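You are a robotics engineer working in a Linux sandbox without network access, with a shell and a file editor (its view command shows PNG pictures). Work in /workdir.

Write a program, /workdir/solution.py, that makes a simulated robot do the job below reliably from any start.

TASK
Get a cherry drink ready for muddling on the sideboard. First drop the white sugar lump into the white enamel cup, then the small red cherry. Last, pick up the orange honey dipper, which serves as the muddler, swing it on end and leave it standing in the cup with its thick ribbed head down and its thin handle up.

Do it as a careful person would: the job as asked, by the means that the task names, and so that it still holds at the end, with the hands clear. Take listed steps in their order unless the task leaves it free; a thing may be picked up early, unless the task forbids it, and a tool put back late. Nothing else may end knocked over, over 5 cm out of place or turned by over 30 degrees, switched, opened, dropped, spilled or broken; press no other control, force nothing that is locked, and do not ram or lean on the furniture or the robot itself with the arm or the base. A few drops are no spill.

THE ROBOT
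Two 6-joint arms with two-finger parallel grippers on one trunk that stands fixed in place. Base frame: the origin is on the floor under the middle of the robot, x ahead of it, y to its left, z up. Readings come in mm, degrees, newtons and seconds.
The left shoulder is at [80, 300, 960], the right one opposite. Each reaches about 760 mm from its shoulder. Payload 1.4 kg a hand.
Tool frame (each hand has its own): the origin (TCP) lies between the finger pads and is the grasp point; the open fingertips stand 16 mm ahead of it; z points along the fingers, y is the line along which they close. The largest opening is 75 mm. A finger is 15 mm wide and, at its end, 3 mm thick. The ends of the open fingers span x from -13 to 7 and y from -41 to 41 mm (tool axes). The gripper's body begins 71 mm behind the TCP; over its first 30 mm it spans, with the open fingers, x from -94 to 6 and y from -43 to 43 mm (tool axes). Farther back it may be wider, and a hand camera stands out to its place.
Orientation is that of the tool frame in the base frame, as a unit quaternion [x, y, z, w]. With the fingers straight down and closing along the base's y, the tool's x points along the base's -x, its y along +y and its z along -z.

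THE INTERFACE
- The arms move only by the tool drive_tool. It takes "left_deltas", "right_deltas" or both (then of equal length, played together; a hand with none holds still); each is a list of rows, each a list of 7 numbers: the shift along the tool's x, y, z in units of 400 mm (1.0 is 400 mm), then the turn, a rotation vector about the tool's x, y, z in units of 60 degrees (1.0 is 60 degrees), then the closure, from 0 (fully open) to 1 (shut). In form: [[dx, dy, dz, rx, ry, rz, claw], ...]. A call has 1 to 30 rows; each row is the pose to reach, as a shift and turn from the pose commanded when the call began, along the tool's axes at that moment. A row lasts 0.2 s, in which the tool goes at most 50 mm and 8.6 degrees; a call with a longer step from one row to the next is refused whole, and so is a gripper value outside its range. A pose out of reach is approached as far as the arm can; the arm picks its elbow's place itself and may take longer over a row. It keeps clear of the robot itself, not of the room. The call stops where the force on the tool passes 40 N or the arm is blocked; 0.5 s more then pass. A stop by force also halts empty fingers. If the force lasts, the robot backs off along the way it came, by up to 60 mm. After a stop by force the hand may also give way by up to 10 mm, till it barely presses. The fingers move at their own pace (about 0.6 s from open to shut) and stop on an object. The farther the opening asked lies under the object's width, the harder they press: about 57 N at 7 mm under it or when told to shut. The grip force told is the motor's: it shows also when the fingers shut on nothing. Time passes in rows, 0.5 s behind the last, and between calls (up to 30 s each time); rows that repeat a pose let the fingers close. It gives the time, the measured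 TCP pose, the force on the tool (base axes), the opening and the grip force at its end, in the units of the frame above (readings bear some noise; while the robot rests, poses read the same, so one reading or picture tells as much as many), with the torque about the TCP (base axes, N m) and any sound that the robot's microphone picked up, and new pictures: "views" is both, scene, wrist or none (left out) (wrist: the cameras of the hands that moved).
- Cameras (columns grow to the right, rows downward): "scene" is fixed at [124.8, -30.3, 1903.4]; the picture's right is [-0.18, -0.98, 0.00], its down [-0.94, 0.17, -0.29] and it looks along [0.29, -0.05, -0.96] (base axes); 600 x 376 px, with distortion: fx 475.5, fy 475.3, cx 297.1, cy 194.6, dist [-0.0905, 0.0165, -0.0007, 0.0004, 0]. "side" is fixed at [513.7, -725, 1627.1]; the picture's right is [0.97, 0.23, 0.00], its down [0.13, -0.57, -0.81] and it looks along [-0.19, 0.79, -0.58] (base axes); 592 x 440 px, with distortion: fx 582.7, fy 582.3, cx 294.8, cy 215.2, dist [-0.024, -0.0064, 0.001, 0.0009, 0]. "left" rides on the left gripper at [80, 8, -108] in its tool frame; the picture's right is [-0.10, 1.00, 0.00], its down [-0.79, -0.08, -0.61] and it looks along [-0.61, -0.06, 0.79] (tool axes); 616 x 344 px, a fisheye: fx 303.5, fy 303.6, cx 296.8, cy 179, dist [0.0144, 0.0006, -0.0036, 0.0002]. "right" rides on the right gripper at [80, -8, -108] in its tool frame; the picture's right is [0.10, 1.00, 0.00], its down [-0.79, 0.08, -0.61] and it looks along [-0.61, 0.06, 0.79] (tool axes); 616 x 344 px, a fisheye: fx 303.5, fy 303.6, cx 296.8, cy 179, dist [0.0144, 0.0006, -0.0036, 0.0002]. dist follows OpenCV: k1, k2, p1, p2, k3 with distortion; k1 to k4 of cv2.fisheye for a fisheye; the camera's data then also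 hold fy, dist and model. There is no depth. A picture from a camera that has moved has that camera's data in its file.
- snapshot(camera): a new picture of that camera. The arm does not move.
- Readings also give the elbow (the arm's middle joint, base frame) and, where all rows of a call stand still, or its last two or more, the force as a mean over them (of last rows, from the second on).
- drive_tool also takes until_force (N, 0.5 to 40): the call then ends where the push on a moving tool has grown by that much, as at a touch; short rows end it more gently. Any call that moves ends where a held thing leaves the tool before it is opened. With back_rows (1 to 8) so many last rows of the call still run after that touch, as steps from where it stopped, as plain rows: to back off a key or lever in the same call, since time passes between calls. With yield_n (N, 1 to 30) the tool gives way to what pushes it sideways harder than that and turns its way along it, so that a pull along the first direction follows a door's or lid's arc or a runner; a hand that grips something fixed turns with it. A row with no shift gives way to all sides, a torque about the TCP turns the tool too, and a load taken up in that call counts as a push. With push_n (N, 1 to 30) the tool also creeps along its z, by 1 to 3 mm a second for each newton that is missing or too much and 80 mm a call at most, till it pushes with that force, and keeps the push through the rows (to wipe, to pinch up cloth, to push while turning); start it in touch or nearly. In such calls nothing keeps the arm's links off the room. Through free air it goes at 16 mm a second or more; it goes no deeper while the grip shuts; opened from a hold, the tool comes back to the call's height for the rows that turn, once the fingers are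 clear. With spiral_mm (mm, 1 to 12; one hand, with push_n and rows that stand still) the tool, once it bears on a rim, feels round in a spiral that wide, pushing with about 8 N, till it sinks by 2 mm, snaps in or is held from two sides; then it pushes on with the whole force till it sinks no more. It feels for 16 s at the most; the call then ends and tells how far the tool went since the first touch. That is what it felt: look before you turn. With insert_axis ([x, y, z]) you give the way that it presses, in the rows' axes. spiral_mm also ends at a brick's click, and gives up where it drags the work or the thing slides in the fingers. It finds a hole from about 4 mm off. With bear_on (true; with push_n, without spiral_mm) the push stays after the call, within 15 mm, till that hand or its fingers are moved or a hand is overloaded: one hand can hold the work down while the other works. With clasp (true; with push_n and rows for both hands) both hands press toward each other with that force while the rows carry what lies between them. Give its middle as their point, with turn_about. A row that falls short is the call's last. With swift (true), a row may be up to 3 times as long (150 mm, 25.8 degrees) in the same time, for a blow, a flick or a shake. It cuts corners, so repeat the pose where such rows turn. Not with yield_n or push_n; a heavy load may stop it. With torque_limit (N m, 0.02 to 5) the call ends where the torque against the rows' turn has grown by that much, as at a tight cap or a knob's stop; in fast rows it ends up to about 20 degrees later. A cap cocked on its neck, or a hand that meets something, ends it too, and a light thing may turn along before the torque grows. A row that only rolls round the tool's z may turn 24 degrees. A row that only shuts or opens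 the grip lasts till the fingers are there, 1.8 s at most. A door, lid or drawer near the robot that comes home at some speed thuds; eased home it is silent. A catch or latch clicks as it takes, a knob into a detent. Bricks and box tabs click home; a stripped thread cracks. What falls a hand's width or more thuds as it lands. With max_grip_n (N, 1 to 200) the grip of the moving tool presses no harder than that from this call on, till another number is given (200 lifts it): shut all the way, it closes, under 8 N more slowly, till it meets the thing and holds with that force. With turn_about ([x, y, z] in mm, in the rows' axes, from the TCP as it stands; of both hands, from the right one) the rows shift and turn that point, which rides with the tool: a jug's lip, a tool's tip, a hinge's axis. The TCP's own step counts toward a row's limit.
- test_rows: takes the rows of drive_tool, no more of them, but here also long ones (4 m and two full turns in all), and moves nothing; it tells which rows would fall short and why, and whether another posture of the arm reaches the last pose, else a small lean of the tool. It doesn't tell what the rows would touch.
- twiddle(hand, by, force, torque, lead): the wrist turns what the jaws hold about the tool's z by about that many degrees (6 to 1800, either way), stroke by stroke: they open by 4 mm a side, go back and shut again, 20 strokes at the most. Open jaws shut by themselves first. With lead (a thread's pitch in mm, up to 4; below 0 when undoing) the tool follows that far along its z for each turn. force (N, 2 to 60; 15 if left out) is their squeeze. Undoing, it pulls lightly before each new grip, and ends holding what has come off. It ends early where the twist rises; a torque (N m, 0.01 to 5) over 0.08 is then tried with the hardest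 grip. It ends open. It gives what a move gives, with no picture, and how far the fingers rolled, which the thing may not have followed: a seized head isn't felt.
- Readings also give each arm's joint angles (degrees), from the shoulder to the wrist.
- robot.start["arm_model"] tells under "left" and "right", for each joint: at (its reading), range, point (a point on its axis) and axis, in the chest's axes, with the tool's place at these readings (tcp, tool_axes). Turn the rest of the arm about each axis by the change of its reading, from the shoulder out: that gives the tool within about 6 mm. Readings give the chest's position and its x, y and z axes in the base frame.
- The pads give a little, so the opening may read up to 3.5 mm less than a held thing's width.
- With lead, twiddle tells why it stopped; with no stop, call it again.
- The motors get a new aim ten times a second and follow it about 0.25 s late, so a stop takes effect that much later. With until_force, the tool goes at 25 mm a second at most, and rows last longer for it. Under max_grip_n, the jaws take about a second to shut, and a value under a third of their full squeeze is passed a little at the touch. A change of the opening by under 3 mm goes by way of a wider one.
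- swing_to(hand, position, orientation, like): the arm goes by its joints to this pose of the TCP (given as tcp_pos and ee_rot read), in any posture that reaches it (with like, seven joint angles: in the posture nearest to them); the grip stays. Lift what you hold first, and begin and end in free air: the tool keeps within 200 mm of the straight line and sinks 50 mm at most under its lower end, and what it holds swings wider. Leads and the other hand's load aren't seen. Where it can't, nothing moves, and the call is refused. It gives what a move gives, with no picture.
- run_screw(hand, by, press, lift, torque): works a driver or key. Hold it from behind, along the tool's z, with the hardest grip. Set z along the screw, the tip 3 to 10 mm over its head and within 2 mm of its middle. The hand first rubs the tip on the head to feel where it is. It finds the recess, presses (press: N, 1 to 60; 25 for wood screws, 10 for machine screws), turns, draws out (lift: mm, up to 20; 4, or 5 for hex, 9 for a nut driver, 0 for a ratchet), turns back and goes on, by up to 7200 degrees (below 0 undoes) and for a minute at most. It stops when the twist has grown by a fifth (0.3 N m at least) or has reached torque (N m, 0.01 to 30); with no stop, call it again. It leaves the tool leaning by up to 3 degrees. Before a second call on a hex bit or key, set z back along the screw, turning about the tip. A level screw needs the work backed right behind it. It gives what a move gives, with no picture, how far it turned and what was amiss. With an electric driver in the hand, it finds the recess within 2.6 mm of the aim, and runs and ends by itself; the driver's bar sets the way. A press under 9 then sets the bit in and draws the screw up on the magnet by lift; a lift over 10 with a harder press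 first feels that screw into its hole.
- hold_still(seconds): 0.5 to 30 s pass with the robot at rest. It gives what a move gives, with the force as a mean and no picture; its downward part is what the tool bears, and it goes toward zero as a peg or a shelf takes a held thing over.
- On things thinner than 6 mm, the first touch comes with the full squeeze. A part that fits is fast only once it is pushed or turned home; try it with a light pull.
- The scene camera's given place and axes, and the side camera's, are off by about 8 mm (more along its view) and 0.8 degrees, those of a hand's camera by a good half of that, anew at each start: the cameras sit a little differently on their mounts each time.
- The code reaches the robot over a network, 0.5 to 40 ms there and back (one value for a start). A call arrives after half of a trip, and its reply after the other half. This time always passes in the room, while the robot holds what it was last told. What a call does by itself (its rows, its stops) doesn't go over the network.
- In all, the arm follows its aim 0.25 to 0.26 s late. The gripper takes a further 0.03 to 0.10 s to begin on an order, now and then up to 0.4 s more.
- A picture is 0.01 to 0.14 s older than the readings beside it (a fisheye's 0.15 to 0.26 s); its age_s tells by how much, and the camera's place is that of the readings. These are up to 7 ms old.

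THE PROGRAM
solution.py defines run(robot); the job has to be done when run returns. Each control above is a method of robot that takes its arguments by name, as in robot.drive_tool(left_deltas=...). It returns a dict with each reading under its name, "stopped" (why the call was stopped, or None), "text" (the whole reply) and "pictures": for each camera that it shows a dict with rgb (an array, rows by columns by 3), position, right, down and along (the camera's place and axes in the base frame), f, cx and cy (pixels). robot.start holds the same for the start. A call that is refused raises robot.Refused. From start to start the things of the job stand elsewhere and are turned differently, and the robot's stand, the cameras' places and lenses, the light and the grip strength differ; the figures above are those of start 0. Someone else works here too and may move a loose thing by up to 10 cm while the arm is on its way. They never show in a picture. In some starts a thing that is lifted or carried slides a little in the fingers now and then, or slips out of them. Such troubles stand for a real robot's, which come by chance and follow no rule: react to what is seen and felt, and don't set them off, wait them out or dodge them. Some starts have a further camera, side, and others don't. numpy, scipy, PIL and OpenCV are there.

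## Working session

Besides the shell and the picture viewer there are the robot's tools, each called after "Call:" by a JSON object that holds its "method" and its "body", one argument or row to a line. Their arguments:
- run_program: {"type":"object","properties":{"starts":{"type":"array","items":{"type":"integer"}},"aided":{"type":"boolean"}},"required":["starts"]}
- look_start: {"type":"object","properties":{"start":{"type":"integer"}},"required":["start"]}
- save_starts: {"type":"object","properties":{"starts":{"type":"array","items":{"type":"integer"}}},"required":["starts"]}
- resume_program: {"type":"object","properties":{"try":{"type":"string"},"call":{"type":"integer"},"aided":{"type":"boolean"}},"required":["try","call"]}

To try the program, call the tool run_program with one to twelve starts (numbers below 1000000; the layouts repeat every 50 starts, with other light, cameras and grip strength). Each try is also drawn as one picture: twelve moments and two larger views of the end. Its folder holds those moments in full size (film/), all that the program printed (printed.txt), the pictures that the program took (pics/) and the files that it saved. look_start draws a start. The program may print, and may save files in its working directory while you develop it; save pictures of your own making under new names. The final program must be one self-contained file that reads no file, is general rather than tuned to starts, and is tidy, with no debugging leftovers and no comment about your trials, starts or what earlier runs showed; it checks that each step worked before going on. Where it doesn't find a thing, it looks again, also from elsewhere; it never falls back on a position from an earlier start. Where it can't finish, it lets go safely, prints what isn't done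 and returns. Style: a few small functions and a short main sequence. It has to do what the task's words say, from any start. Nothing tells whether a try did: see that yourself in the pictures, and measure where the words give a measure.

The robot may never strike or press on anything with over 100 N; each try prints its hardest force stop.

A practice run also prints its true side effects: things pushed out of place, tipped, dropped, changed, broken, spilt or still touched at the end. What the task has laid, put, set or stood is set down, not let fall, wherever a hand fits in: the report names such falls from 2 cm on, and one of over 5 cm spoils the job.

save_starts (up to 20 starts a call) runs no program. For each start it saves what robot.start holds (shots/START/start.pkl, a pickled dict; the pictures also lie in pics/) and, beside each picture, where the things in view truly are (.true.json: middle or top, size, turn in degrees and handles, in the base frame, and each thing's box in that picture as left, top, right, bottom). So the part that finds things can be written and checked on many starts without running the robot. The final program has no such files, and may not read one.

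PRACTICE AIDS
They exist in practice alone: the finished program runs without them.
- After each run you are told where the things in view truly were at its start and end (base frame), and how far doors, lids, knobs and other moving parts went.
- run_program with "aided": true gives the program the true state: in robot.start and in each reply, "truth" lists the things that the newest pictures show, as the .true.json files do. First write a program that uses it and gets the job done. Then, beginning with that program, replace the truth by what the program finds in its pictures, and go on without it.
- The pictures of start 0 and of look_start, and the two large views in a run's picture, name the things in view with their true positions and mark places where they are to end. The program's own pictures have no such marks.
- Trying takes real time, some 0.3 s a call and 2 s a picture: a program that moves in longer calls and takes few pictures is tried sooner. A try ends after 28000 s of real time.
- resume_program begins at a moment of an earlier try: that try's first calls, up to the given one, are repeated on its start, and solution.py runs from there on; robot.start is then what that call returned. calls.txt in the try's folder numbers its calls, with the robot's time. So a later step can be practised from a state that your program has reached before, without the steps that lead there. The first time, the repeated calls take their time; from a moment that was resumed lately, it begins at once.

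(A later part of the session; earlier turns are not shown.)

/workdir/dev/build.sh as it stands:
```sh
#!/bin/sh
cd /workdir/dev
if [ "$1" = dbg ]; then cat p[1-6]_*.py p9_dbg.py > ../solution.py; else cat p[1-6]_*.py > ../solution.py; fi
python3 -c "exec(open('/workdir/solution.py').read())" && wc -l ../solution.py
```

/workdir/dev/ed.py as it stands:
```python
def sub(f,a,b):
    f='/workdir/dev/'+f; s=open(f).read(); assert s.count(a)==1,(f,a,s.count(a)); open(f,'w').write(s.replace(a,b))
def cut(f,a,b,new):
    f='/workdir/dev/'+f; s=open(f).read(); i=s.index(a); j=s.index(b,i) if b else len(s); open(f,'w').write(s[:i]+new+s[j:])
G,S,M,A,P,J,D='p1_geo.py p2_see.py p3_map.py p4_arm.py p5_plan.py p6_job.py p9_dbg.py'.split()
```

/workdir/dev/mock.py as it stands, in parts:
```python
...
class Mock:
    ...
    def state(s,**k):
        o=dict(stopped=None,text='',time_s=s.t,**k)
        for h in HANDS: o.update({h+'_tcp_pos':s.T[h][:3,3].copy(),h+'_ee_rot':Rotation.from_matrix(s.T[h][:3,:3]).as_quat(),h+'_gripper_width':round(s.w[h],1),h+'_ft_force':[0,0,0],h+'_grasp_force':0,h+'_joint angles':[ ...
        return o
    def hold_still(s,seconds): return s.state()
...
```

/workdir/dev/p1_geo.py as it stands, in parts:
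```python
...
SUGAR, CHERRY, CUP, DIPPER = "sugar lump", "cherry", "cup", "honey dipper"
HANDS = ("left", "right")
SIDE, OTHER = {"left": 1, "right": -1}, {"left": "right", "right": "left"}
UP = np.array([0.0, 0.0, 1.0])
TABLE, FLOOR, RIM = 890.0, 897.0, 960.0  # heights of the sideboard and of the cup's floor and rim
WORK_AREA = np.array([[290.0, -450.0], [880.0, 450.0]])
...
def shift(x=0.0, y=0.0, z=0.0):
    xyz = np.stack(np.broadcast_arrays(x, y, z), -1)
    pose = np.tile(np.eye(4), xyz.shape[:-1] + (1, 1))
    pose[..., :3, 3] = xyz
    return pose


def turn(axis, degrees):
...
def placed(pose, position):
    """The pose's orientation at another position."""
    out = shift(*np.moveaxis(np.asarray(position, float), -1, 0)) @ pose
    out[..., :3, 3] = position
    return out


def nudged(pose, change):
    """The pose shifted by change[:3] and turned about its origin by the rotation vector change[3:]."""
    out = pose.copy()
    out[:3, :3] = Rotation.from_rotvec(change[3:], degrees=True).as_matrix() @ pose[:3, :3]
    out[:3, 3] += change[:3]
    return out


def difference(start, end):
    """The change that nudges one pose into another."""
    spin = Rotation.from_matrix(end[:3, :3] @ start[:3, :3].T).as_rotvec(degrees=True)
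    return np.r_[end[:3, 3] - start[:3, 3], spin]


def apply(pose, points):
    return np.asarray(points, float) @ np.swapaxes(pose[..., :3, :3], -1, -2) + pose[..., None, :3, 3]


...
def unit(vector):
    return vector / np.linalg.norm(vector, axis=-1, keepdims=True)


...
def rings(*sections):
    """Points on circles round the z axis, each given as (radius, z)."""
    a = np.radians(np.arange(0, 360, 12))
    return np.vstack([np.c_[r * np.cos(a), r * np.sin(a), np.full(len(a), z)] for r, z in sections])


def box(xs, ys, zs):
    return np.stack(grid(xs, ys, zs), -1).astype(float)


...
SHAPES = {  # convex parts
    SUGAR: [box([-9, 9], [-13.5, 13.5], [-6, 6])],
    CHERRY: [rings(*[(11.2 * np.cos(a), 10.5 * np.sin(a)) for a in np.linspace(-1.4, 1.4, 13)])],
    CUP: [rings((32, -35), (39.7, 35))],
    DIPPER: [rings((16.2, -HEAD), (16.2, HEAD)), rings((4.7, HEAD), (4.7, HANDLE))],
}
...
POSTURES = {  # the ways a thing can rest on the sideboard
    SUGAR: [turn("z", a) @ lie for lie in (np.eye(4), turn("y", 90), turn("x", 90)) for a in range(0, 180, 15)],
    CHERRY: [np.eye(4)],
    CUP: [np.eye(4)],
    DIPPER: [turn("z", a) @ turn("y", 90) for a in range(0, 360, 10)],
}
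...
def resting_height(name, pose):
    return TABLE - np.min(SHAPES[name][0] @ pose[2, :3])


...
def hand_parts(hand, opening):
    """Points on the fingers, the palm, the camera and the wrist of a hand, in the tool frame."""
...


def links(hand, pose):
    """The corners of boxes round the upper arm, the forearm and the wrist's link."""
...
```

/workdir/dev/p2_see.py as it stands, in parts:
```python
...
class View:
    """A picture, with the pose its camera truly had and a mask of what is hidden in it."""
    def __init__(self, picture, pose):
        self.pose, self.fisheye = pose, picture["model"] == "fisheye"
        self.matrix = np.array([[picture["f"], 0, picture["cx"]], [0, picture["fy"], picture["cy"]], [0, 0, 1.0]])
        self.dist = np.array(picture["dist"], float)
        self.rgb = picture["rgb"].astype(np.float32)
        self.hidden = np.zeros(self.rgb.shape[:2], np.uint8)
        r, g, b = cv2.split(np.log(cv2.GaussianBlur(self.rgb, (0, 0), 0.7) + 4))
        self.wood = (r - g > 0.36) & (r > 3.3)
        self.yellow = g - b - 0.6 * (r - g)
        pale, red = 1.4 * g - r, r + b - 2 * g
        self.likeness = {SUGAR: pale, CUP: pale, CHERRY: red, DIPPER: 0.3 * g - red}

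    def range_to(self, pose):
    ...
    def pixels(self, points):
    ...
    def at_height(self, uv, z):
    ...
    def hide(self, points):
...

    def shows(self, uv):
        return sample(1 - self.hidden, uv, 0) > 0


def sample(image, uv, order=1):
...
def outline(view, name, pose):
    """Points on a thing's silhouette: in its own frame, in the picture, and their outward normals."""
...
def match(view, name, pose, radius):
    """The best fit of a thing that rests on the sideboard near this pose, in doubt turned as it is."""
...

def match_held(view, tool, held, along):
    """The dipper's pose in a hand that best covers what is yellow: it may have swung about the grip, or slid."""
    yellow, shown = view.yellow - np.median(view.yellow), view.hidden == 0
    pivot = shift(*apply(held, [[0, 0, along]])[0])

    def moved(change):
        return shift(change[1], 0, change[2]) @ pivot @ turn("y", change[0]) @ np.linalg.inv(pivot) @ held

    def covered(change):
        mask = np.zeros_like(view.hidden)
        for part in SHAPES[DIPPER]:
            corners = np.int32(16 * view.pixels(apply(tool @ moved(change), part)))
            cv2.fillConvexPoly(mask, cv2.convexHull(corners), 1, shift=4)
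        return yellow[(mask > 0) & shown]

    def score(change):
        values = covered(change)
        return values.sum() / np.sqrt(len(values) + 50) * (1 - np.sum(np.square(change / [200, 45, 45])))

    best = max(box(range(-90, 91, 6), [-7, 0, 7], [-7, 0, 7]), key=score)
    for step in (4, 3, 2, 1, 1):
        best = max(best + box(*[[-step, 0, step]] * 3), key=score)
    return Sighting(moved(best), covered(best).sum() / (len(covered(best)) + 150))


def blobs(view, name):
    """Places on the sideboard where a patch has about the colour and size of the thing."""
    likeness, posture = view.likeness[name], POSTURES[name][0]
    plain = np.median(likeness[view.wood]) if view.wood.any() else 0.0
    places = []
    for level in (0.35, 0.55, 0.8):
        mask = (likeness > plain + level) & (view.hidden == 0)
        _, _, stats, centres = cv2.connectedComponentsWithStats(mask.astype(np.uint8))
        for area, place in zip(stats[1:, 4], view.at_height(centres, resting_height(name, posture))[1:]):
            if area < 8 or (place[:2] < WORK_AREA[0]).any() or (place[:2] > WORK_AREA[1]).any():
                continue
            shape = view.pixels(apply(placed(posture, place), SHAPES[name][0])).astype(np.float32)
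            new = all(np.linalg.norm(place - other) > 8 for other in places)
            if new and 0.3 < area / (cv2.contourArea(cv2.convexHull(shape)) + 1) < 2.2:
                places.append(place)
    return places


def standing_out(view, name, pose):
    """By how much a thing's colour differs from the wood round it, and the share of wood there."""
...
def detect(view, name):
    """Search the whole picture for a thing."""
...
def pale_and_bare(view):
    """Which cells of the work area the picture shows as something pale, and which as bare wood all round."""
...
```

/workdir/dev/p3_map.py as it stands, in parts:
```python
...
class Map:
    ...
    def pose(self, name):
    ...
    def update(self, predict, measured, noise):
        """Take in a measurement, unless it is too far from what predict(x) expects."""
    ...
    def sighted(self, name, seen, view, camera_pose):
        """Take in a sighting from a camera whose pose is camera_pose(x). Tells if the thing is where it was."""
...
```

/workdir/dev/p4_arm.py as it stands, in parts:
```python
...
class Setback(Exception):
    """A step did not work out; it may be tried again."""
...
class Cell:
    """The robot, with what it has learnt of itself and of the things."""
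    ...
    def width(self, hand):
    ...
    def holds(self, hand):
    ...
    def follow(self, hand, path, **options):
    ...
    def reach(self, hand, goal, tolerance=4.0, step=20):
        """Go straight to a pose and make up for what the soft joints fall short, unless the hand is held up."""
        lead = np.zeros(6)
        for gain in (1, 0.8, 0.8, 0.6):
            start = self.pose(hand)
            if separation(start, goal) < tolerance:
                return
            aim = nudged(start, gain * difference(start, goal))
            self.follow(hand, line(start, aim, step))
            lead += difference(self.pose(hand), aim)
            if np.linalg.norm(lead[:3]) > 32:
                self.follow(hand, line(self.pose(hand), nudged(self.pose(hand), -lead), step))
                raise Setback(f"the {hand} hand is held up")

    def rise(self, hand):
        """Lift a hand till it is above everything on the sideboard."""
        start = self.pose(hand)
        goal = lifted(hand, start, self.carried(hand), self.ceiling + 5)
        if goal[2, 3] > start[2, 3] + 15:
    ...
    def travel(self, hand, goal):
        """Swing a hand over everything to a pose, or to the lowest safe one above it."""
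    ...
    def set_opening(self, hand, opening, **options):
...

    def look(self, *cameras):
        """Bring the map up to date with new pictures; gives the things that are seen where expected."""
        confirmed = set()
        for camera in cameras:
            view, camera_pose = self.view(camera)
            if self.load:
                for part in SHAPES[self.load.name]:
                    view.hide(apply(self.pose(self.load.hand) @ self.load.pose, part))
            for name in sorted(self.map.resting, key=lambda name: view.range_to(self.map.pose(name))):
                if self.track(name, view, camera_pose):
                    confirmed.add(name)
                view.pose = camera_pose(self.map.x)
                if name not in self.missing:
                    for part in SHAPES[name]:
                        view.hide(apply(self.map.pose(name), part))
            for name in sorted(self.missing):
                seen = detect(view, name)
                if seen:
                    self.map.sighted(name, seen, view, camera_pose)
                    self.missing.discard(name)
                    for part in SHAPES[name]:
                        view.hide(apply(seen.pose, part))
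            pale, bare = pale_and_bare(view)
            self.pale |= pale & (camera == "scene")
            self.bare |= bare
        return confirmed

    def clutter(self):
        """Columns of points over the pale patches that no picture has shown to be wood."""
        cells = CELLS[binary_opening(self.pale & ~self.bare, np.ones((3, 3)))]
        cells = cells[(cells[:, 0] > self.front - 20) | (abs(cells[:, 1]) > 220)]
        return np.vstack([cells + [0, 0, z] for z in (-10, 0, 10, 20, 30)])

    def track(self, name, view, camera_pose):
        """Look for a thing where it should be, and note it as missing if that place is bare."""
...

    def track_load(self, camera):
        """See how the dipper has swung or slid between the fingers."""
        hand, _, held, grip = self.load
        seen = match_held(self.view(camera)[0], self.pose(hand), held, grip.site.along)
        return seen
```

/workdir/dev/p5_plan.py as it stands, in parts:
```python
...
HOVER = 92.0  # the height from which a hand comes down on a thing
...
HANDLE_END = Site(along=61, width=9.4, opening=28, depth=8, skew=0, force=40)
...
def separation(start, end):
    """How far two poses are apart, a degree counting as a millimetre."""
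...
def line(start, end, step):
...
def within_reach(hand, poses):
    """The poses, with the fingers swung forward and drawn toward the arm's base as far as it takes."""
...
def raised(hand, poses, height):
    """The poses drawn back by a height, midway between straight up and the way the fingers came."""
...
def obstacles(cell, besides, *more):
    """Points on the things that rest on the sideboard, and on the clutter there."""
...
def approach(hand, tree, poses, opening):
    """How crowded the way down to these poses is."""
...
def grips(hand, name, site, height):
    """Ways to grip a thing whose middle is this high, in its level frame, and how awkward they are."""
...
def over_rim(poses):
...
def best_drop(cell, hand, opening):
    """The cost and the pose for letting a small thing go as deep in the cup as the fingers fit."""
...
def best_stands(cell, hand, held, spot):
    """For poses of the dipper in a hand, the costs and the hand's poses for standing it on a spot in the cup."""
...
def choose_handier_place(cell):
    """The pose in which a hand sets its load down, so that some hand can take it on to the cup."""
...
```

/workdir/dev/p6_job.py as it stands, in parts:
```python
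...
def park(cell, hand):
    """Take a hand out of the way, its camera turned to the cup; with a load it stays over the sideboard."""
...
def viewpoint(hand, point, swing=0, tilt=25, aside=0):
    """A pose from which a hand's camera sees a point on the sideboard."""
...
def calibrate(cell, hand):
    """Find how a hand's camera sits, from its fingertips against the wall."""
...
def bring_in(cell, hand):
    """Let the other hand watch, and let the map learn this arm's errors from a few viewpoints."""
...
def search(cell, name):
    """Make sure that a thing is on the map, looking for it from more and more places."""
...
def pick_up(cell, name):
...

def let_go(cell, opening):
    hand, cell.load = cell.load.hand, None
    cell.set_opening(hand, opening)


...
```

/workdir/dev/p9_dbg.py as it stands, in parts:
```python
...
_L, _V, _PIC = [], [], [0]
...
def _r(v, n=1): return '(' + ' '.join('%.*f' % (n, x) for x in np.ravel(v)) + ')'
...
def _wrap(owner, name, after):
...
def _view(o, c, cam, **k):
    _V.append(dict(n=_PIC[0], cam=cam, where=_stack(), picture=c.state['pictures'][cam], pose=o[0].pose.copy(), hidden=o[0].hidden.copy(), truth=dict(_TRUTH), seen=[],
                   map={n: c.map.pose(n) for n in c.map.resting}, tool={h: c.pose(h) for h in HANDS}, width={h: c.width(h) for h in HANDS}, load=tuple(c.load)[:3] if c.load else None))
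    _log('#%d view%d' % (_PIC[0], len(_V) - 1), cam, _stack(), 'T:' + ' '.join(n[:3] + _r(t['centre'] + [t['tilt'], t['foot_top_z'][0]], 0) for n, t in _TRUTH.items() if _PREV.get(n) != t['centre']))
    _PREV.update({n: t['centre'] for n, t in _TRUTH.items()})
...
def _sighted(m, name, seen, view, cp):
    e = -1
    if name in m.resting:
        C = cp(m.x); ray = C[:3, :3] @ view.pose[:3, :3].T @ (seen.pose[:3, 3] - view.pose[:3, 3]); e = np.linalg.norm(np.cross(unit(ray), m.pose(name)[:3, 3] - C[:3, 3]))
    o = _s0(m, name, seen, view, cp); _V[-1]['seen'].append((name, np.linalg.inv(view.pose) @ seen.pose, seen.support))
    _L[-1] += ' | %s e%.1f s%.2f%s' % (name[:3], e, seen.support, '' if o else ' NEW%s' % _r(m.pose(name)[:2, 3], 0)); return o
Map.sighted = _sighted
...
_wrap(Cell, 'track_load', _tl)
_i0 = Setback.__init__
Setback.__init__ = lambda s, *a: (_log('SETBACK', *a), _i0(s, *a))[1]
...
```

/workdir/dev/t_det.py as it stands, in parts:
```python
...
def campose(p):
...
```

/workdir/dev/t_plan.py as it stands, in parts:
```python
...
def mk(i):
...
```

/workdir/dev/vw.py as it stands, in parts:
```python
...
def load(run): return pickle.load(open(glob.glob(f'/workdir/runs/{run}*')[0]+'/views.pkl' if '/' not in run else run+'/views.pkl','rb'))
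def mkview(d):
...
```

View /workdir/dev/a.jpg

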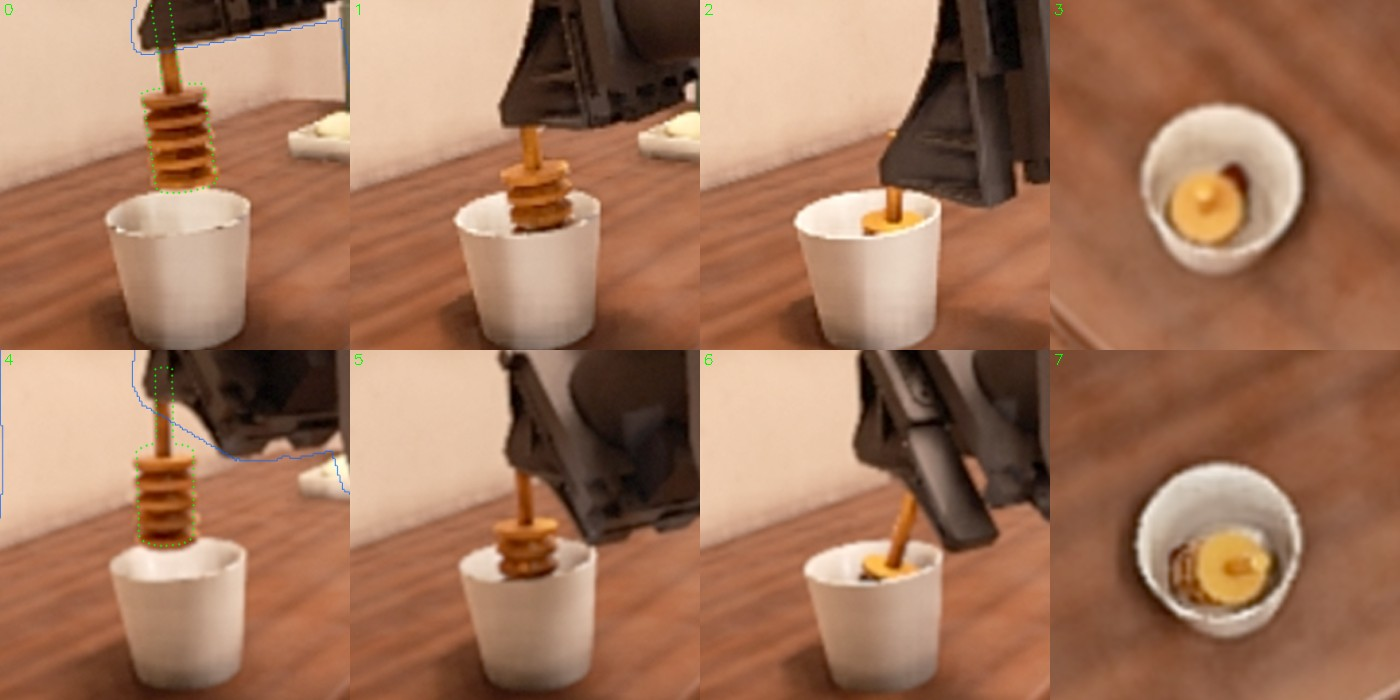

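```bash
cd /workdir/dev && python3 - <<'EOF'
from ed import *
cut(S,'def match_held','def blobs','''def yellow_within(view, parts):
    """How much yellower than the picture the pixels are that these convex parts cover."""
    mask = np.zeros_like(view.hidden)
    for part in parts:
        cv2.fillConvexPoly(mask, cv2.convexHull(np.int32(16 * view.pixels(part))), 1, shift=4)
    return view.yellow[mask > view.hidden]


def match_held(views, tool, held):
    """The dipper's pose in a hand that best covers what is yellow: it may have swung about the grip, or slid."""
    pivot = shift(*apply(held, [[0, 0, HANDLE_END.along]])[0])

    def moved(change):
        return shift(change[1], 0, change[2]) @ pivot @ turn("y", change[0]) @ np.linalg.inv(pivot) @ held

    def score(change):
        parts = [apply(tool @ moved(change), part * [0.94, 0.94, 1]) for part in SHAPES[DIPPER]]
        covers = [yellow_within(view, parts) for view in views]
        likely = 1 - np.sum(np.square(change / [160, 45, 45]))
        return likely * np.prod([4 + max(cover.sum(), 0) / np.sqrt(len(cover) + 50) for cover in covers])

    best = max(box(range(-90, 91, 6), [-7, 0, 7], [-7, 0, 7]), key=score)
    for step in (4, 3, 2, 1, 1):
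        best = max(best + box(*[[-step, 0, step]] * 3), key=score)
    return moved(best)


''')
sub(S,'''        self.yellow = g - b - 0.6 * (r - g)
        pale, red = 1.4 * g - r, r + b - 2 * g
''','''        pale, red, yellow = 1.4 * g - r, r + b - 2 * g, 1.6 * g - b - 0.6 * r
        self.yellow = yellow - np.median(yellow)
''')
cut(A,'    def look(','    def clutter','''    def look(self, *cameras):
        """Bring the map up to date with new pictures; gives the things that are seen where expected."""
        confirmed, views = set(), {camera: self.view(camera) for camera in cameras}
        if self.load and self.load.grip.site == HANDLE_END and set(HANDS) <= set(views):
            held = match_held([views[hand][0] for hand in HANDS], self.pose(self.load.hand), self.load.pose)
            self.load = self.load._replace(pose=held)
        for camera, (view, camera_pose) in views.items():
            view.pose = camera_pose(self.map.x)
            if self.load:
                view.hide_thing(self.load.name, self.pose(self.load.hand) @ self.load.pose)
            for name in sorted(self.map.resting, key=lambda name: view.range_to(self.map.pose(name))):
                if self.track(name, view, camera_pose):
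                    confirmed.add(name)
                view.pose = camera_pose(self.map.x)
                if name not in self.missing:
                    view.hide_thing(name, self.map.pose(name))
            for name in sorted(self.missing):
                seen = detect(view, name)
                if seen:
                    self.map.sighted(name, seen, view, camera_pose)
                    self.missing.discard(name)
                    view.hide_thing(name, seen.pose)
            pale, bare = pale_and_bare(view)
            self.pale |= pale & (camera == "scene")
            self.bare |= bare
        return confirmed

''')
cut(A,'\n    def track_load',None,'')
sub(S,'''    def shows(self, uv):''','''    def hide_thing(self, name, pose):
        for part in SHAPES[name]:
            self.hide(apply(pose, part))

    def shows(self, uv):''')
sub(A,'''            if np.linalg.norm(lead[:3]) > 32:
                self.follow(hand, line(self.pose(hand), nudged(self.pose(hand), -lead), step))
                raise Setback(f"the {hand} hand is held up")
''','''            if np.linalg.norm(lead[:3]) > 32:
                self.relax(hand, lead)
                raise Setback(f"the {hand} hand is held up")

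    def relax(self, hand, lead):
        """Take back a part of the command that the hand could not follow."""
        self.follow(hand, line(self.pose(hand), nudged(self.pose(hand), -lead), 20))
''')
sub(G,'890.0, 897.0, 960.0','890.0, 895.0, 960.0')
cut(J,'def let_go',None,'''def unload(cell):
    """Note that the load has left the fingers; over the cup, it has most likely gone in."""
    hand, name, held, _ = cell.load
    offset = (cell.pose(hand) @ held - cell.map.pose(CUP))[:2, 3]
    if np.linalg.norm(offset) < 80 and cell.pose(hand)[2, 3] > TABLE + 30:
        cell.in_cup[name] = offset
    cell.missing.add(name)
    cell.load = None


def let_go(cell, opening):
    hand = cell.load.hand
    unload(cell)
    cell.set_opening(hand, opening)


def set_down(cell):
    """Put the load where it can be gripped better."""
    hand, name, _, grip = cell.load
    goal = choose_handier_place(cell)
    cell.travel(hand, raised(hand, goal, HOVER))
    cell.look("scene", *HANDS)
    if np.isinf(approach(hand, obstacles(cell, name), goal, grip.site.opening)):
        raise Setback(f"the place for the {name} is no longer clear")
    for height in (40, 10, 0):
        cell.reach(hand, raised(hand, goal, height), 2 + height / 5)
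    let_go(cell, grip.site.opening)
    cell.rise(hand)


def sight_cup(cell, tilt):
    hand, cup = cell.load.hand, cell.map.pose(CUP)[:3, 3]
    bring_in(cell, hand)
    cell.travel(hand, viewpoint(hand, cup, tilt=tilt, aside=-65 * np.sign(cup[1])))
    check_cup(cell, cup, "scene")
    return cell.map.pose(CUP)[:3, 3]


def check_cup(cell, place, *cameras):
    confirmed = cell.look(*cameras, cell.load.hand, OTHER[cell.load.hand])
    if CUP not in confirmed or np.linalg.norm(cell.map.pose(CUP)[:3, 3] - place) > 15:
        cell.missing.add(CUP)
        raise Setback("the cup is not where it was")


def drop_in(cell):
    hand, cup = cell.load.hand, sight_cup(cell, 25)
    opening = cell.width(hand) + 10
    cost, goal = best_drop(cell, hand, opening)
    if np.isinf(cost):
        return set_down(cell)
    cell.travel(hand, over_rim(goal))
    cell.reach(hand, over_rim(goal), 6)
    check_cup(cell, cup)
    goal = shift(*cell.map.pose(CUP)[:3, 3] - cup) @ goal
    cell.reach(hand, over_rim(goal), 4)
    cell.reach(hand, goal, 4, 10)
    let_go(cell, opening)
    cell.reach(hand, over_rim(goal), 12, 10)


def stand_in(cell):
    hand, cup = cell.load.hand, sight_cup(cell, 35)
    aside = -9 * unit(np.sum(list(cell.in_cup.values()), axis=0))
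    for attempt in range(5):
        (cost,), (goal,) = best_stands(cell, hand, cell.load.pose[None], cell.map.pose(CUP)[:2, 3] + aside)
        if np.isinf(cost):
            return set_down(cell)
        gate = shift(*-aside, RIM + 16 - FLOOR) @ goal
        if attempt and separation(cell.pose(hand), gate) < 12:
            break
        cell.travel(hand, gate)
        cell.reach(hand, gate, 5)
        check_cup(cell, cup)
    else:
        raise Setback("the honey dipper does not stay put in the fingers")
    cell.reach(hand, gate, 4)
    cell.reach(hand, shift(z=42) @ goal, 4, 10)
    cell.view(OTHER[hand])
    cell.follow(hand, line(cell.pose(hand), goal, 6))
    cell.relax(hand, 0.7 * difference(cell.pose(hand), goal))
    cell.view(OTHER[hand])
    let_go(cell, 50)
    cell.ceiling = RIM + 75
    cell.follow(hand, line(cell.pose(hand), within_reach(hand, shift(z=35) @ cell.pose(hand) @ shift(z=-45)), 10))


def is_in_cup(cell, name):
    """Check that what was let go over the cup lies nowhere else, and that the dipper's handle shows above it."""
    if name not in cell.in_cup:
        return False
    for hand in HANDS:
        park(cell, hand)
    cell.look("scene", *HANDS)
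    inside = name in cell.missing and CUP not in cell.missing
    if inside and name == DIPPER:
        above = apply(cell.map.pose(CUP), rings((40, 38), (55, 75)))
        inside = all((yellow_within(cell.view(hand)[0], [above]) > 0.25).sum() > 15 for hand in HANDS)
    if inside:
        cell.missing.discard(name)
    else:
        del cell.in_cup[name]
    return inside


def recover(cell):
    """See what is still held, and lift the hands clear."""
    if cell.load:
        cell.state.update(cell.robot.hold_still(seconds=1.5))
        if not cell.grips(cell.load.hand, cell.load.grip.site):
            unload(cell)
    for hand in HANDS:
        if cell.opening[hand] == 0 and not cell.holds(hand):
            cell.set_opening(hand, cell.width(hand) + 15)
        cell.rise(hand)


def put_in_cup(cell, name):
    for _ in range(12):
        try:
            recover(cell)
            if not search(cell, CUP):
                break
            if is_in_cup(cell, name):
                return True
            if not (cell.load or search(cell, name)):
                break
            if not cell.load:
                pick_up(cell, name)
            if not cell.load.grip.direct:
                set_down(cell)
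            elif name == DIPPER:
                stand_in(cell)
            else:
                drop_in(cell)
        except Setback as setback:
            print(f"Trying again: {setback}.")
    return False


def get_ready(cell):
    for hand in HANDS:
        start = cell.pose(hand)
        cell.follow(hand, line(start, shift(z=max(1010 - start[2, 3], 0)) @ start, 30))
        calibrate(cell, hand)
    search(cell, CUP)
    cell.front = min(cell.map.pose(name)[0, 3] for name in cell.map.resting)


def stand_back(cell):
    """Set down whatever is still held, and take the hands away."""
    recover(cell)
    if cell.load:
        set_down(cell)
    for hand in HANDS:
        park(cell, hand)


def run(robot):
    cell = Cell(robot)
    get_ready(cell)
    for name in (SUGAR, CHERRY, DIPPER):
        if not put_in_cup(cell, name):
            print(f"Not done: the {name} is not in the cup.")
            break
    stand_back(cell)
''')
cut(D,'def _tl','_i0 = Setback','''def _mh(o, views, tool, held):
    for tag, H in (('was', held), ('fit', o)):
        _L[-1] += ' | HELD %s ang %.1f grip%s foot%s' % (tag, np.degrees(np.arctan2(-H[2, 2], -H[0, 2])), _r(apply(H, [[0, 0, 61]]), 0), _r(apply(tool @ H, [[0, 0, -26]]) - _V[-1]['map'][CUP][:3, 3] * [1, 1, 0], 0))
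    for d in _V[-2:]: d['load'] = (d['load'][0], DIPPER, o)
_wrap(None, 'match_held', _mh)
''')
sub(D,'''    _V.append(dict(n=''','''    o[0].k = len(_V)
    _V.append(dict(n=''')
sub(D,"_V[-1]['seen'].append(","_V[view.k]['seen'].append(")
sub(D,"_L[-1] += ' | %s e%.1f s%.2f%s' % (name[:3],","_L[-1] += ' | %s%s e%.1f s%.2f%s' % (_V[view.k]['cam'][0].upper(), name[:3],")
EOF
cd .. && dev/build.sh dbg && (python3 dev/mock.py 3,11,4 & python3 dev/mock.py 0,1,2 movecup,slipche,swing; wait)
cat > dev/t_fp.py <<'EOF'
import sys; sys.path.insert(0,'/workdir/dev')
from vw import *
n=0
for run in sys.argv[1:]:
    for k,d in enumerate(load(run)):
        if k%2 or CUP not in d['map']: continue
        v=mkview(d)
        for nm,P in list(d['map'].items())+[(a,v.pose@P) for a,P,s in d['seen']]: v.hide_thing(nm,P)
        if d['load']: v.hide_thing(d['load'][1],d['tool'][d['load'][0]]@d['load'][2])
        n+=1
        for nm in SHAPES:
            s=detect(v,nm)
            if s: print(run,k,d['cam'],nm,s.pose[:3,3].round(),round(s.support,2),np.round(standing_out(v,nm,s.pose),2),d['truth'][nm]['centre'])
print(n)
EOF
python3 dev/t_fp.py 010_start3 010_start11 008_start4 006
```

```text
1212 ../solution.py
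0 OK  28s moved cup; sug in r12 z945; che in r12 z949; hon in r9 z895 t1 | Trying again: the cup is not where it was. / 
3 OK  82s sug in r12 z945; che in r13 z948; hon in r6 z896 t1 |  missed the honey dipper. / Trying again: the fingers missed the honey dipper. / Trying again: the fingers missed the honey dipper. / Trying again: the fingers missed the honey dipper. / Trying again: the fingers missed the honey dipper. / Trying again: the fingers missed the honey dipper. / Trying again: the fingers missed the honey dipper. / Trying again: the fingers missed the honey dipper. / Trying again: the fingers missed the honey dipper. / Not done: the honey dipper is not in the cup. / 
1 BAD 55s moved cup; sug in r14 z949; che slip; che in r14 z953; swing-36; HIT table |  missed the honey dipper. / Trying again: the fingers missed the honey dipper. / Trying again: the fingers missed the honey dipper. / Trying again: the fingers missed the honey dipper. / Trying again: the fingers missed the honey dipper. / Trying again: the fingers missed the honey dipper. / Trying again: the fingers missed the honey dipper. / Trying again: the fingers missed the honey dipper. / Trying again: the fingers missed the honey dipper. / Not done: the honey dipper is not in the cup. / 
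11 OK  23s sug in r13 z943; che in r11 z955; hon in r9 z894 t1 | 
2 BAD 60s moved cup; sug in r11 z952; che slip; che in r10 z955; swing11; HIT table; HIT hon |  missed the honey dipper. / Trying again: the fingers missed the honey dipper. / Trying again: the fingers missed the honey dipper. / Trying again: the fingers missed the honey dipper. / Trying again: the fingers missed the honey dipper. / Trying again: the fingers missed the honey dipper. / Trying again: the fingers missed the honey dipper. / Trying again: the fingers missed the honey dipper. / Trying again: the fingers missed the honey dipper. / Not done: the honey dipper is not in the cup. / 
4 OK  55s sug in r12 z945; che in r11 z954; hon in r8 z896 t1 |  missed the honey dipper. / Trying again: the fingers missed the honey dipper. / Trying again: the fingers missed the honey dipper. / Trying again: the fingers missed the honey dipper. / Trying again: the fingers missed the honey dipper. / Trying again: the fingers missed the honey dipper. / Trying again: the fingers missed the honey dipper. / Trying again: the fingers missed the honey dipper. / Trying again: the fingers missed the honey dipper. / Not done: the honey dipper is not in the cup. / 
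010_start3 8 scene sugar lump [528. 260. 897.] 0.5 [0.52 0.92] [385.0, 140.0, 896.0]
010_start3 14 left sugar lump [ 324. -376.  900.] 0.6 [0.49 0.6 ] [372.0, 11.0, 999.0]
010_start3 14 left cup [ 453. -350.  918.] 0.48 [0.59 0.47] [445.0, 40.0, 925.0]
010_start3 24 left cherry [529. 127. 904.] 0.72 [0.51 1.  ] [532.0, 119.0, 900.0]
010_start3 24 left cup [840. -34. 917.] 0.49 [0.75 0.59] [445.0, 40.0, 925.0]
010_start3 26 scene cup [ 291. -440.  930.] 0.46 [0.49 0.9 ] [445.0, 40.0, 925.0]
010_start3 38 right sugar lump [342.  42. 893.] 0.53 [0.7  0.45] [444.0, 35.0, 900.0]
010_start3 42 scene cup [299. 272. 933.] 0.51 [0.59 1.45] [445.0, 40.0, 925.0]
010_start3 44 left cup [ 421. -295.  937.] 0.48 [0.71 1.03] [445.0, 40.0, 925.0]
010_start3 50 left cup [ 414. -332.  931.] 0.52 [0.57 1.94] [445.0, 40.0, 925.0]
010_start3 54 scene cup [300. 270. 937.] 0.51 [0.62 1.43] [448.0, 45.0, 925.0]
010_start11 6 left cup [ 562. -441.  937.] 0.49 [0.62 1.2 ] [518.0, -45.0, 925.0]
010_start11 10 scene cup [674.  61. 925.] 0.71 [0.69 1.3 ] [448.0, 13.0, 925.0]
010_start11 16 left cherry [405.  31. 901.] 0.67 [0.47 1.17] [463.0, 167.0, 900.0]
010_start11 24 left honey dipper [ 523. -430.  903.] 0.47 [0.51 0.61] [538.0, -197.0, 906.0]
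010_start11 30 right cup [657. 396. 932.] 0.87 [0.6  0.76] [448.0, 13.0, 925.0]
010_start11 36 right cherry [ 529. -166.  902.] 0.53 [0.5  1.76] [459.0, 26.0, 905.0]
010_start11 50 right cherry [ 297. -315.  901.] 0.7 [0.6 0.9] [459.0, 26.0, 905.0]
010_start11 50 right cup [ 323. -404.  896.] 0.46 [0.51 0.98] [448.0, 13.0, 925.0]
010_start11 56 scene cup [298. 167. 924.] 0.56 [0.59 1.05] [448.0, 17.0, 925.0]
008_start4 2 left sugar lump [526. 100. 894.] 0.46 [0.98 0.56] [433.0, 185.0, 896.0]
008_start4 2 left honey dipper [557.  26. 916.] 0.63 [0.86 1.04] [643.0, -32.0, 906.0]
008_start4 18 side cherry [582.  27. 905.] 0.75 [0.45 1.64] [533.0, 260.0, 900.0]
008_start4 20 scene sugar lump [785. 158. 903.] 0.8 [0.47 0.75] [596.0, 72.0, 992.0]
008_start4 20 scene honey dipper [793. 159. 932.] 0.47 [0.79 0.51] [643.0, -32.0, 906.0]
008_start4 24 scene sugar lump [785. 158. 903.] 0.8 [0.46 0.8 ] [591.0, 81.0, 900.0]
008_start4 24 scene honey dipper [793. 160. 933.] 0.47 [0.77 0.51] [643.0, -32.0, 906.0]
008_start4 26 side cherry [652. -64. 912.] 0.9 [0.63 1.64] [533.0, 260.0, 900.0]
008_start4 26 side honey dipper [ 800. -213.  906.] 0.59 [0.53 0.77] [643.0, -32.0, 906.0]
008_start4 32 side honey dipper [ 799. -216.  906.] 0.59 [0.54 0.81] [643.0, -32.0, 906.0]
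008_start4 34 scene sugar lump [789. 377. 885.] 0.65 [0.47 0.8 ] [591.0, 81.0, 900.0]
008_start4 38 scene sugar lump [789. 377. 885.] 0.7 [0.46 0.85] [587.0, 83.0, 900.0]
008_start4 44 scene sugar lump [ 420. -255.  890.] 0.75 [1.29 0.65] [587.0, 83.0, 900.0]
008_start4 44 scene honey dipper [ 436. -263.  903.] 0.65 [0.71 1.  ] [643.0, -32.0, 906.0]
008_start4 48 right cherry [584. -50. 904.] 0.73 [0.7  1.49] [606.0, 69.0, 906.0]
008_start4 50 scene honey dipper [791. 155. 926.] 0.5 [0.74 0.49] [424.0, 98.0, 993.0]
008_start4 52 scene sugar lump [781. 370. 887.] 0.75 [0.57 0.95] [587.0, 83.0, 900.0]
008_start4 52 scene cup [341. 348. 952.] 0.57 [1.49 0.62] [591.0, 80.0, 925.0]
008_start4 54 scene sugar lump [784. 370. 885.] 0.65 [0.48 0.8 ] [587.0, 83.0, 900.0]
008_start4 60 scene sugar lump [784. 369. 885.] 0.65 [0.47 0.85] [587.0, 83.0, 900.0]
008_start4 64 side honey dipper [ 793. -221.  903.] 0.5 [0.52 0.81] [590.0, 79.0, 1029.0]
008_start4 66 scene sugar lump [780. 369. 887.] 0.7 [0.53 0.95] [627.0, 111.0, 900.0]
008_start4 66 scene cherry [670.  50. 900.] 0.59 [0.46 1.2 ] [643.0, 93.0, 904.0]
008_start4 70 side honey dipper [ 793. -221.  903.] 0.5 [0.52 0.81] [632.0, 102.0, 1035.0]
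008_start4 72 scene sugar lump [780. 147. 898.] 0.7 [0.47 0.8 ] [627.0, 111.0, 900.0]
008_start4 72 scene cherry [681.  69. 896.] 1.0 [0.49 1.45] [643.0, 93.0, 904.0]
008_start4 72 scene honey dipper [789. 152. 929.] 0.48 [0.7  0.48] [632.0, 102.0, 1035.0]
008_start4 76 side honey dipper [ 793. -220.  903.] 0.53 [0.52 0.81] [528.0, 74.0, 1025.0]
008_start4 78 scene sugar lump [783. 368. 885.] 0.65 [0.49 0.85] [534.0, 60.0, 900.0]
008_start4 78 scene honey dipper [366. 262. 903.] 0.59 [0.91 0.85] [390.0, 221.0, 1032.0]
008_start4 80 scene sugar lump [ 422. -263.  896.] 0.5 [0.52 0.69] [534.0, 60.0, 900.0]
008_start4 80 scene cherry [570.  -3. 902.] 0.47 [0.49 1.23] [560.0, 57.0, 904.0]
008_start4 80 scene honey dipper [792. 152. 925.] 0.51 [0.6  0.48] [445.0, 28.0, 1032.0]
008_start4 82 left sugar lump [ 600. -107.  894.] 0.79 [0.64 1.72] [534.0, 60.0, 900.0]
008_start4 84 side honey dipper [458. 356. 909.] 0.65 [1.07 2.83] [416.0, 99.0, 1065.0]
008_start4 88 side cup [439. 120. 905.] 0.59 [0.71 0.95] [545.0, 53.0, 925.0]
008_start4 88 side honey dipper [ 793. -220.  902.] 0.47 [0.52 0.81] [418.0, 90.0, 906.0]
008_start4 94 side honey dipper [ 793. -221.  902.] 0.54 [0.51 0.77] [437.0, 29.0, 1041.0]
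008_start4 96 scene sugar lump [783. 367. 885.] 0.7 [0.48 0.85] [534.0, 60.0, 900.0]
008_start4 96 scene honey dipper [791. 152. 925.] 0.51 [0.75 0.49] [542.0, 52.0, 1026.0]
008_start4 100 side honey dipper [459. 392. 903.] 0.97 [0.96 2.07] [414.0, 101.0, 1079.0]
008_start4 104 side cherry [576.   9. 896.] 1.0 [0.52 2.  ] [560.0, 57.0, 904.0]
008_start4 104 side cup [440. 125. 902.] 0.49 [0.72 1.11] [545.0, 53.0, 925.0]
008_start4 104 side honey dipper [ 792. -222.  904.] 0.55 [0.52 0.81] [419.0, 87.0, 906.0]
008_start4 112 scene sugar lump [783. 367. 885.] 0.7 [0.46 0.85] [534.0, 60.0, 900.0]
008_start4 112 scene cherry [597.  16. 901.] 0.69 [0.46 1.33] [560.0, 57.0, 904.0]
008_start4 112 scene honey dipper [792. 151. 925.] 0.47 [0.63 0.48] [542.0, 53.0, 1028.0]
008_start4 116 side honey dipper [572. 283. 883.] 0.72 [0.78 1.09] [520.0, 61.0, 1041.0]
008_start4 118 left sugar lump [711.   4. 897.] 0.71 [0.64 1.62] [546.0, 54.0, 900.0]
008_start4 118 left cup [ 491. -334.  909.] 0.47 [0.66 0.52] [557.0, 48.0, 925.0]
008_start4 122 scene sugar lump [783. 367. 885.] 0.65 [0.48 0.85] [553.0, 50.0, 900.0]
008_start4 124 side cherry [513.  72. 897.] 0.65 [0.51 1.  ] [579.0, 48.0, 904.0]
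008_start4 124 side honey dipper [509. 127. 891.] 0.63 [0.83 0.8 ] [490.0, 93.0, 940.0]
006 2 left sugar lump [495.  66. 899.] 0.68 [0.68 1.  ] [425.0, 262.0, 896.0]
006 2 left honey dipper [ 501. -202.  900.] 0.65 [0.5  0.76] [387.0, -75.0, 906.0]
006 4 left honey dipper [ 499. -217.  908.] 0.61 [0.59 0.58] [387.0, -75.0, 906.0]
006 6 left sugar lump [ 533. -262.  896.] 0.67 [0.95 0.76] [425.0, 262.0, 896.0]
006 6 left cherry [492.  35. 899.] 0.59 [0.49 1.22] [549.0, 134.0, 900.0]
006 8 side sugar lump [ 682. -172.  894.] 0.46 [0.77 0.46] [425.0, 262.0, 896.0]
006 10 left sugar lump [ 553. -307.  890.] 0.6 [0.71 0.53] [425.0, 262.0, 896.0]
006 12 left sugar lump [ 565. -321.  896.] 1.0 [0.58 1.  ] [425.0, 262.0, 896.0]
006 12 left cherry [430. 234. 902.] 0.49 [0.62 1.26] [549.0, 134.0, 900.0]
006 14 scene sugar lump [325. 361. 907.] 0.87 [0.66 0.92] [456.0, 77.0, 991.0]
006 14 scene cup [ 467. -283.  942.] 0.51 [1.14 0.7 ] [541.0, 17.0, 925.0]
006 14 scene honey dipper [ 548. -386.  908.] 0.55 [0.48 0.71] [387.0, -75.0, 906.0]
006 18 side sugar lump [ 688. -166.  901.] 0.64 [0.69 0.71] [553.0, 8.0, 976.0]
006 22 scene sugar lump [341. 350. 901.] 0.8 [0.7 1.1] [546.0, 10.0, 900.0]
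006 22 scene cup [ 465. -282.  944.] 0.49 [1.14 0.75] [541.0, 17.0, 925.0]
006 22 scene honey dipper [ 547. -386.  910.] 0.55 [0.45 0.71] [387.0, -75.0, 906.0]
006 24 side sugar lump [ 684. -171.  897.] 0.46 [0.84 0.46] [546.0, 10.0, 900.0]
006 24 side honey dipper [761.   2. 863.] 0.54 [0.46 0.94] [387.0, -75.0, 906.0]
006 26 left sugar lump [ 551. -305.  897.] 0.91 [0.9  0.91] [546.0, 10.0, 900.0]
006 30 scene sugar lump [327. 358. 904.] 0.69 [0.66 0.86] [546.0, 10.0, 900.0]
006 30 scene cup [ 464. -281.  946.] 0.51 [1.12 0.76] [541.0, 17.0, 925.0]
006 30 scene honey dipper [ 548. -386.  906.] 0.55 [0.48 0.73] [387.0, -75.0, 906.0]
006 34 side sugar lump [ 691. -162.  903.] 0.61 [0.64 0.71] [546.0, 10.0, 900.0]
006 38 scene cup [ 465. -282.  943.] 0.49 [1.14 0.76] [541.0, 17.0, 925.0]
006 38 scene honey dipper [ 546. -385.  910.] 0.55 [0.47 0.68] [387.0, -75.0, 906.0]
006 40 side sugar lump [ 681. -172.  891.] 0.46 [0.8  0.46] [546.0, 9.0, 900.0]
133
```

```bash
cd /workdir && cat > dev/t_cand.py <<'EOF'
import sys; sys.path.insert(0,'/workdir/dev')
from vw import *
import t_plan
from multiprocessing import Pool
def feats(v,name,pose):
    _,uv,nr=outline(v,name,pose)
    if len(uv)<5: return None
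    size=np.ptp(uv,axis=0).max(); L=np.log(cv2.GaussianBlur(v.rgb,(0,0),0.7)+4)
    inner=uv-nr*np.clip(size/12,2,5); outer=uv+nr*np.clip(size/4,4,12); si,so=v.shows(inner),v.shows(outer)
    if si.sum()<3 or so.sum()<3: return None
    g=lambda u:np.stack([sample(L[...,c],u) for c in range(3)],-1)
    return dict(I=g(inner[si]),O=g(outer[so]),si=si.mean(),so=so.mean(),wood=np.median(L[v.wood],0),top=np.percentile(L[(v.hidden==0)&~v.wood],75,axis=0),w=(sample(v.wood.astype(np.uint8),outer[so],0)>0).mean(),size=size)
def job(a):
    out=[]
    if a[0]=='s':
        c,_=t_plan.mk(a[1]); p=c.robot.start['pictures']['scene']; v=View(p,campose(p)); known={n:match(v,n,c.map.pose(n),14).pose for n in SHAPES}; cam='scene'
        for h in HANDS:
            for part in [apply(c.pose(h),q) for q in hand_parts(h,75)]+links(h,c.pose(h)): v.hide(part)
    else:
        d=load(a[0])[a[1]]; v=mkview(d); cam=d['cam']
        if cam=='side' or CUP not in d['map']: return []
        known=dict(d['map']); known.update({n:v.pose@P for n,P,s in d['seen']})
        if d['load']: v.hide_thing(d['load'][1],d['tool'][d['load'][0]]@d['load'][2])
    base=v.hidden.copy()
    for nm in SHAPES:
        v.hidden=base.copy()
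        for o,P in known.items():
            if o!=nm and (o==CUP or a[0]!='s' and v.range_to(P)>0): v.hide_thing(o,P)
        for place in blobs(v,nm):
            pose=placed(POSTURES[nm][0],place)
            if standing_out(v,nm,pose)[1]<=.25: continue
            s=match(v,nm,pose,5); f=feats(v,nm,s.pose)
            if f is None or s.support<.3: continue
            e=np.linalg.norm(v.pixels([s.pose[:3,3]])-v.pixels([known[nm][:3,3]]))/f['size'] if nm in known else 9
            out.append(dict(f,a=a,cam=cam,name=nm,e=e,sup=s.support,pos=s.pose[:3,3],ratio=v.range_to(s.pose)/v.range_to(placed(s.pose,v.at_height(v.pixels([s.pose[:3,3]]),resting_height(nm,s.pose))[0]))))
    return out
if __name__=='__main__':
    jobs=[('s',i) for i in range(40)]+[(r,k) for r,n in(('010_start3',52),('010_start11',54),('008_start4',63),('006',42),('007',64)) for k in range(n)]
    R=sum(Pool(2).map(job,jobs,4),[]); pickle.dump(R,open('/tmp/cand.pkl','wb')); print(len(R))
EOF
time python3 dev/t_cand.py && cat > /tmp/an.py <<'EOF'
import pickle,numpy as np
np.set_printoptions(precision=2,suppress=True,linewidth=200)
R=pickle.load(open('/tmp/cand.pkl','rb'))
def F(c):
    I=np.median(c['I'],0); O=np.median(c['O'],0); W=c['wood']
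    return dict(rg=I[0]-I[1],gb=I[1]-I[2],rgW=I[0]-I[1]-W[0]+W[1],yel=1.6*I[1]-I[2]-.6*I[0],dg=I[1]-O[1],w=c['w'],so=c['so'],sup=c['sup'],ratio=c['ratio'])
for n in sorted({c['name'] for c in R}):
    P=[F(c) for c in R if c['name']==n and c['e']<.2]; N=[F(c) for c in R if c['name']==n and c['e']>.8]
    print(n,len(P),len(N))
    for k in P[0]: print('  ',k.ljust(5),np.percentile([p[k] for p in P],[1,10,50,90,99]),np.percentile([p[k] for p in N],[1,10,50,90,99]))
EOF
python3 /tmp/an.py
```

```text
multiprocessing.pool.RemoteTraceback: 
"""
Traceback (most recent call last):
  File "/workdir/dev/t_cand.py", line 20, in job
    d=load(a[0])[a[1]]; v=mkview(d); cam=d['cam']
      ~~~~~~~~~~^^^^^^
IndexError: list index out of range
"""

The above exception was the direct cause of the following exception:

Traceback (most recent call last):
  File "/workdir/dev/t_cand.py", line 39, in <module>
    R=sum(Pool(2).map(job,jobs,4),[]); pickle.dump(R,open('/tmp/cand.pkl','wb')); print(len(R))
          ~~~~~~~~~~~^^^^^^^^^^^^
IndexError: list index out of range

real	1m56.245s
user	3m25.795s
sys	0m15.262s
python3.13: can't open file '/tmp/an.py': [Errno 2] No such file or directory
```

```bash
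cd /workdir && sed -i "s/('006',42)/('006',41)/; s/d=load(a\[0\])\[a\[1\]\]; v=mkview(d)/V=load(a[0]); d=V[min(a[1],len(V)-1)]; v=mkview(d)/" dev/t_cand.py && python3 dev/t_cand.py; cat > /tmp/an.py <<'EOF'
import pickle,numpy as np
np.set_printoptions(precision=2,suppress=True,linewidth=200)
R=pickle.load(open('/tmp/cand.pkl','rb'))
def F(c):
    I=np.median(c['I'],0); O=np.median(c['O'],0); W=c['wood']
    return dict(rg=I[0]-I[1],gb=I[1]-I[2],rgW=I[0]-I[1]-W[0]+W[1],yel=1.6*I[1]-I[2]-.6*I[0],dg=I[1]-O[1],w=c['w'],so=c['so'],sup=c['sup'],ratio=c['ratio'])
if __name__=='__main__':
  for n in sorted({c['name'] for c in R}):
    P=[F(c) for c in R if c['name']==n and c['e']<.2]; N=[F(c) for c in R if c['name']==n and c['e']>.8]
    print(n,len(P),len(N))
    for k in P[0]: print('  ',k.ljust(5),np.percentile([p[k] for p in P],[1,10,50,90,99]),np.percentile([p[k] for p in N],[1,10,50,90,99]))
EOF
python3 /tmp/an.py
```

```text
1704
cherry 103 104
   rg    [1.23 1.3  1.57 1.83 1.99] [0.46 0.83 0.99 1.18 1.34]
   gb    [0.04 0.16 0.26 0.39 0.44] [-0.    0.32  0.5   0.75  0.86]
   rgW   [0.55 0.64 0.91 1.16 1.29] [-0.23  0.21  0.34  0.49  0.6 ]
   yel   [-1.09 -0.91 -0.63 -0.48 -0.41] [-0.37 -0.3  -0.12  0.18  0.29]
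   dg    [-1.8  -1.34 -0.74 -0.29 -0.04] [-1.84 -1.71 -0.89 -0.21  0.04]
   w     [0.59 0.98 1.   1.   1.  ] [0.3  0.5  0.91 1.   1.  ]
   so    [0.48 1.   1.   1.   1.  ] [0.32 0.43 0.85 1.   1.  ]
   sup   [0.5  0.6  0.83 1.   1.  ] [0.33 0.39 0.61 0.81 0.95]
   ratio [0.99 1.01 1.02 1.05 1.08] [0.94 0.97 1.   1.01 1.02]
cup 269 267
   rg    [0.1  0.13 0.22 0.36 0.56] [0.   0.12 0.21 0.44 0.58]
   gb    [0.12 0.15 0.2  0.27 0.41] [0.1  0.17 0.27 0.4  0.49]
   rgW   [-0.55 -0.52 -0.44 -0.3  -0.13] [-0.63 -0.52 -0.45 -0.23 -0.09]
   yel   [-0.03  0.03  0.07  0.12  0.13] [-0.1   0.    0.14  0.28  0.35]
   dg    [0.14 0.48 0.98 1.27 1.54] [-0.06  0.15  0.51  1.19  1.34]
   w     [0.65 0.87 1.   1.   1.  ] [0.27 0.38 0.58 0.96 1.  ]
   so    [0.51 0.61 0.9  1.   1.  ] [0.16 0.43 0.79 1.   1.  ]
   sup   [0.31 0.54 0.96 1.   1.01] [0.3  0.32 0.42 0.62 0.8 ]
   ratio [0.95 0.98 1.   1.04 1.1 ] [0.8  0.94 1.   1.1  1.21]
honey dipper 240 314
   rg    [0.46 0.53 0.64 0.81 1.07] [0.01 0.14 0.21 0.52 0.54]
   gb    [0.75 0.83 1.3  1.58 1.8 ] [0.11 0.22 0.31 1.05 1.16]
   rgW   [-0.18 -0.15 -0.01  0.13  0.4 ] [-0.64 -0.54 -0.44 -0.1  -0.08]
   yel   [0.31 0.51 0.89 1.15 1.35] [0.01 0.09 0.2  0.74 0.85]
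   dg    [-0.37  0.17  0.56  0.72  0.95] [-0.68 -0.6   0.56  1.15  2.61]
   w     [0.57 0.8  1.   1.   1.  ] [0.03 0.27 0.5  0.95 1.  ]
   so    [0.44 0.71 1.   1.   1.  ] [0.38 0.49 1.   1.   1.  ]
   sup   [0.39 0.66 0.95 1.   1.  ] [0.31 0.34 0.46 0.64 0.87]
   ratio [0.94 0.99 1.01 1.06 1.14] [0.95 0.97 1.   1.03 1.09]
sugar lump 70 299
   rg    [0.02 0.06 0.11 0.26 0.31] [0.1  0.2  0.41 0.56 0.66]
   gb    [0.05 0.08 0.13 0.22 0.28] [0.06 0.18 0.37 0.99 1.17]
   rgW   [-0.63 -0.58 -0.53 -0.43 -0.38] [-0.59 -0.46 -0.25 -0.07  0.03]
   yel   [-0.    0.03  0.06  0.09  0.11] [-0.06  0.01  0.11  0.67  0.84]
   dg    [0.9  1.13 1.5  1.85 1.96] [-0.01  0.06  0.44  0.83  1.17]
   w     [0.91 1.   1.   1.   1.  ] [0.2  0.51 0.86 1.   1.  ]
   so    [0.58 1.   1.   1.   1.  ] [0.4  0.55 1.   1.   1.  ]
   sup   [0.95 1.   1.   1.   1.  ] [0.3  0.38 0.6  0.84 1.  ]
   ratio [0.98 1.   1.01 1.03 1.04] [0.96 0.99 1.   1.02 1.06]
```

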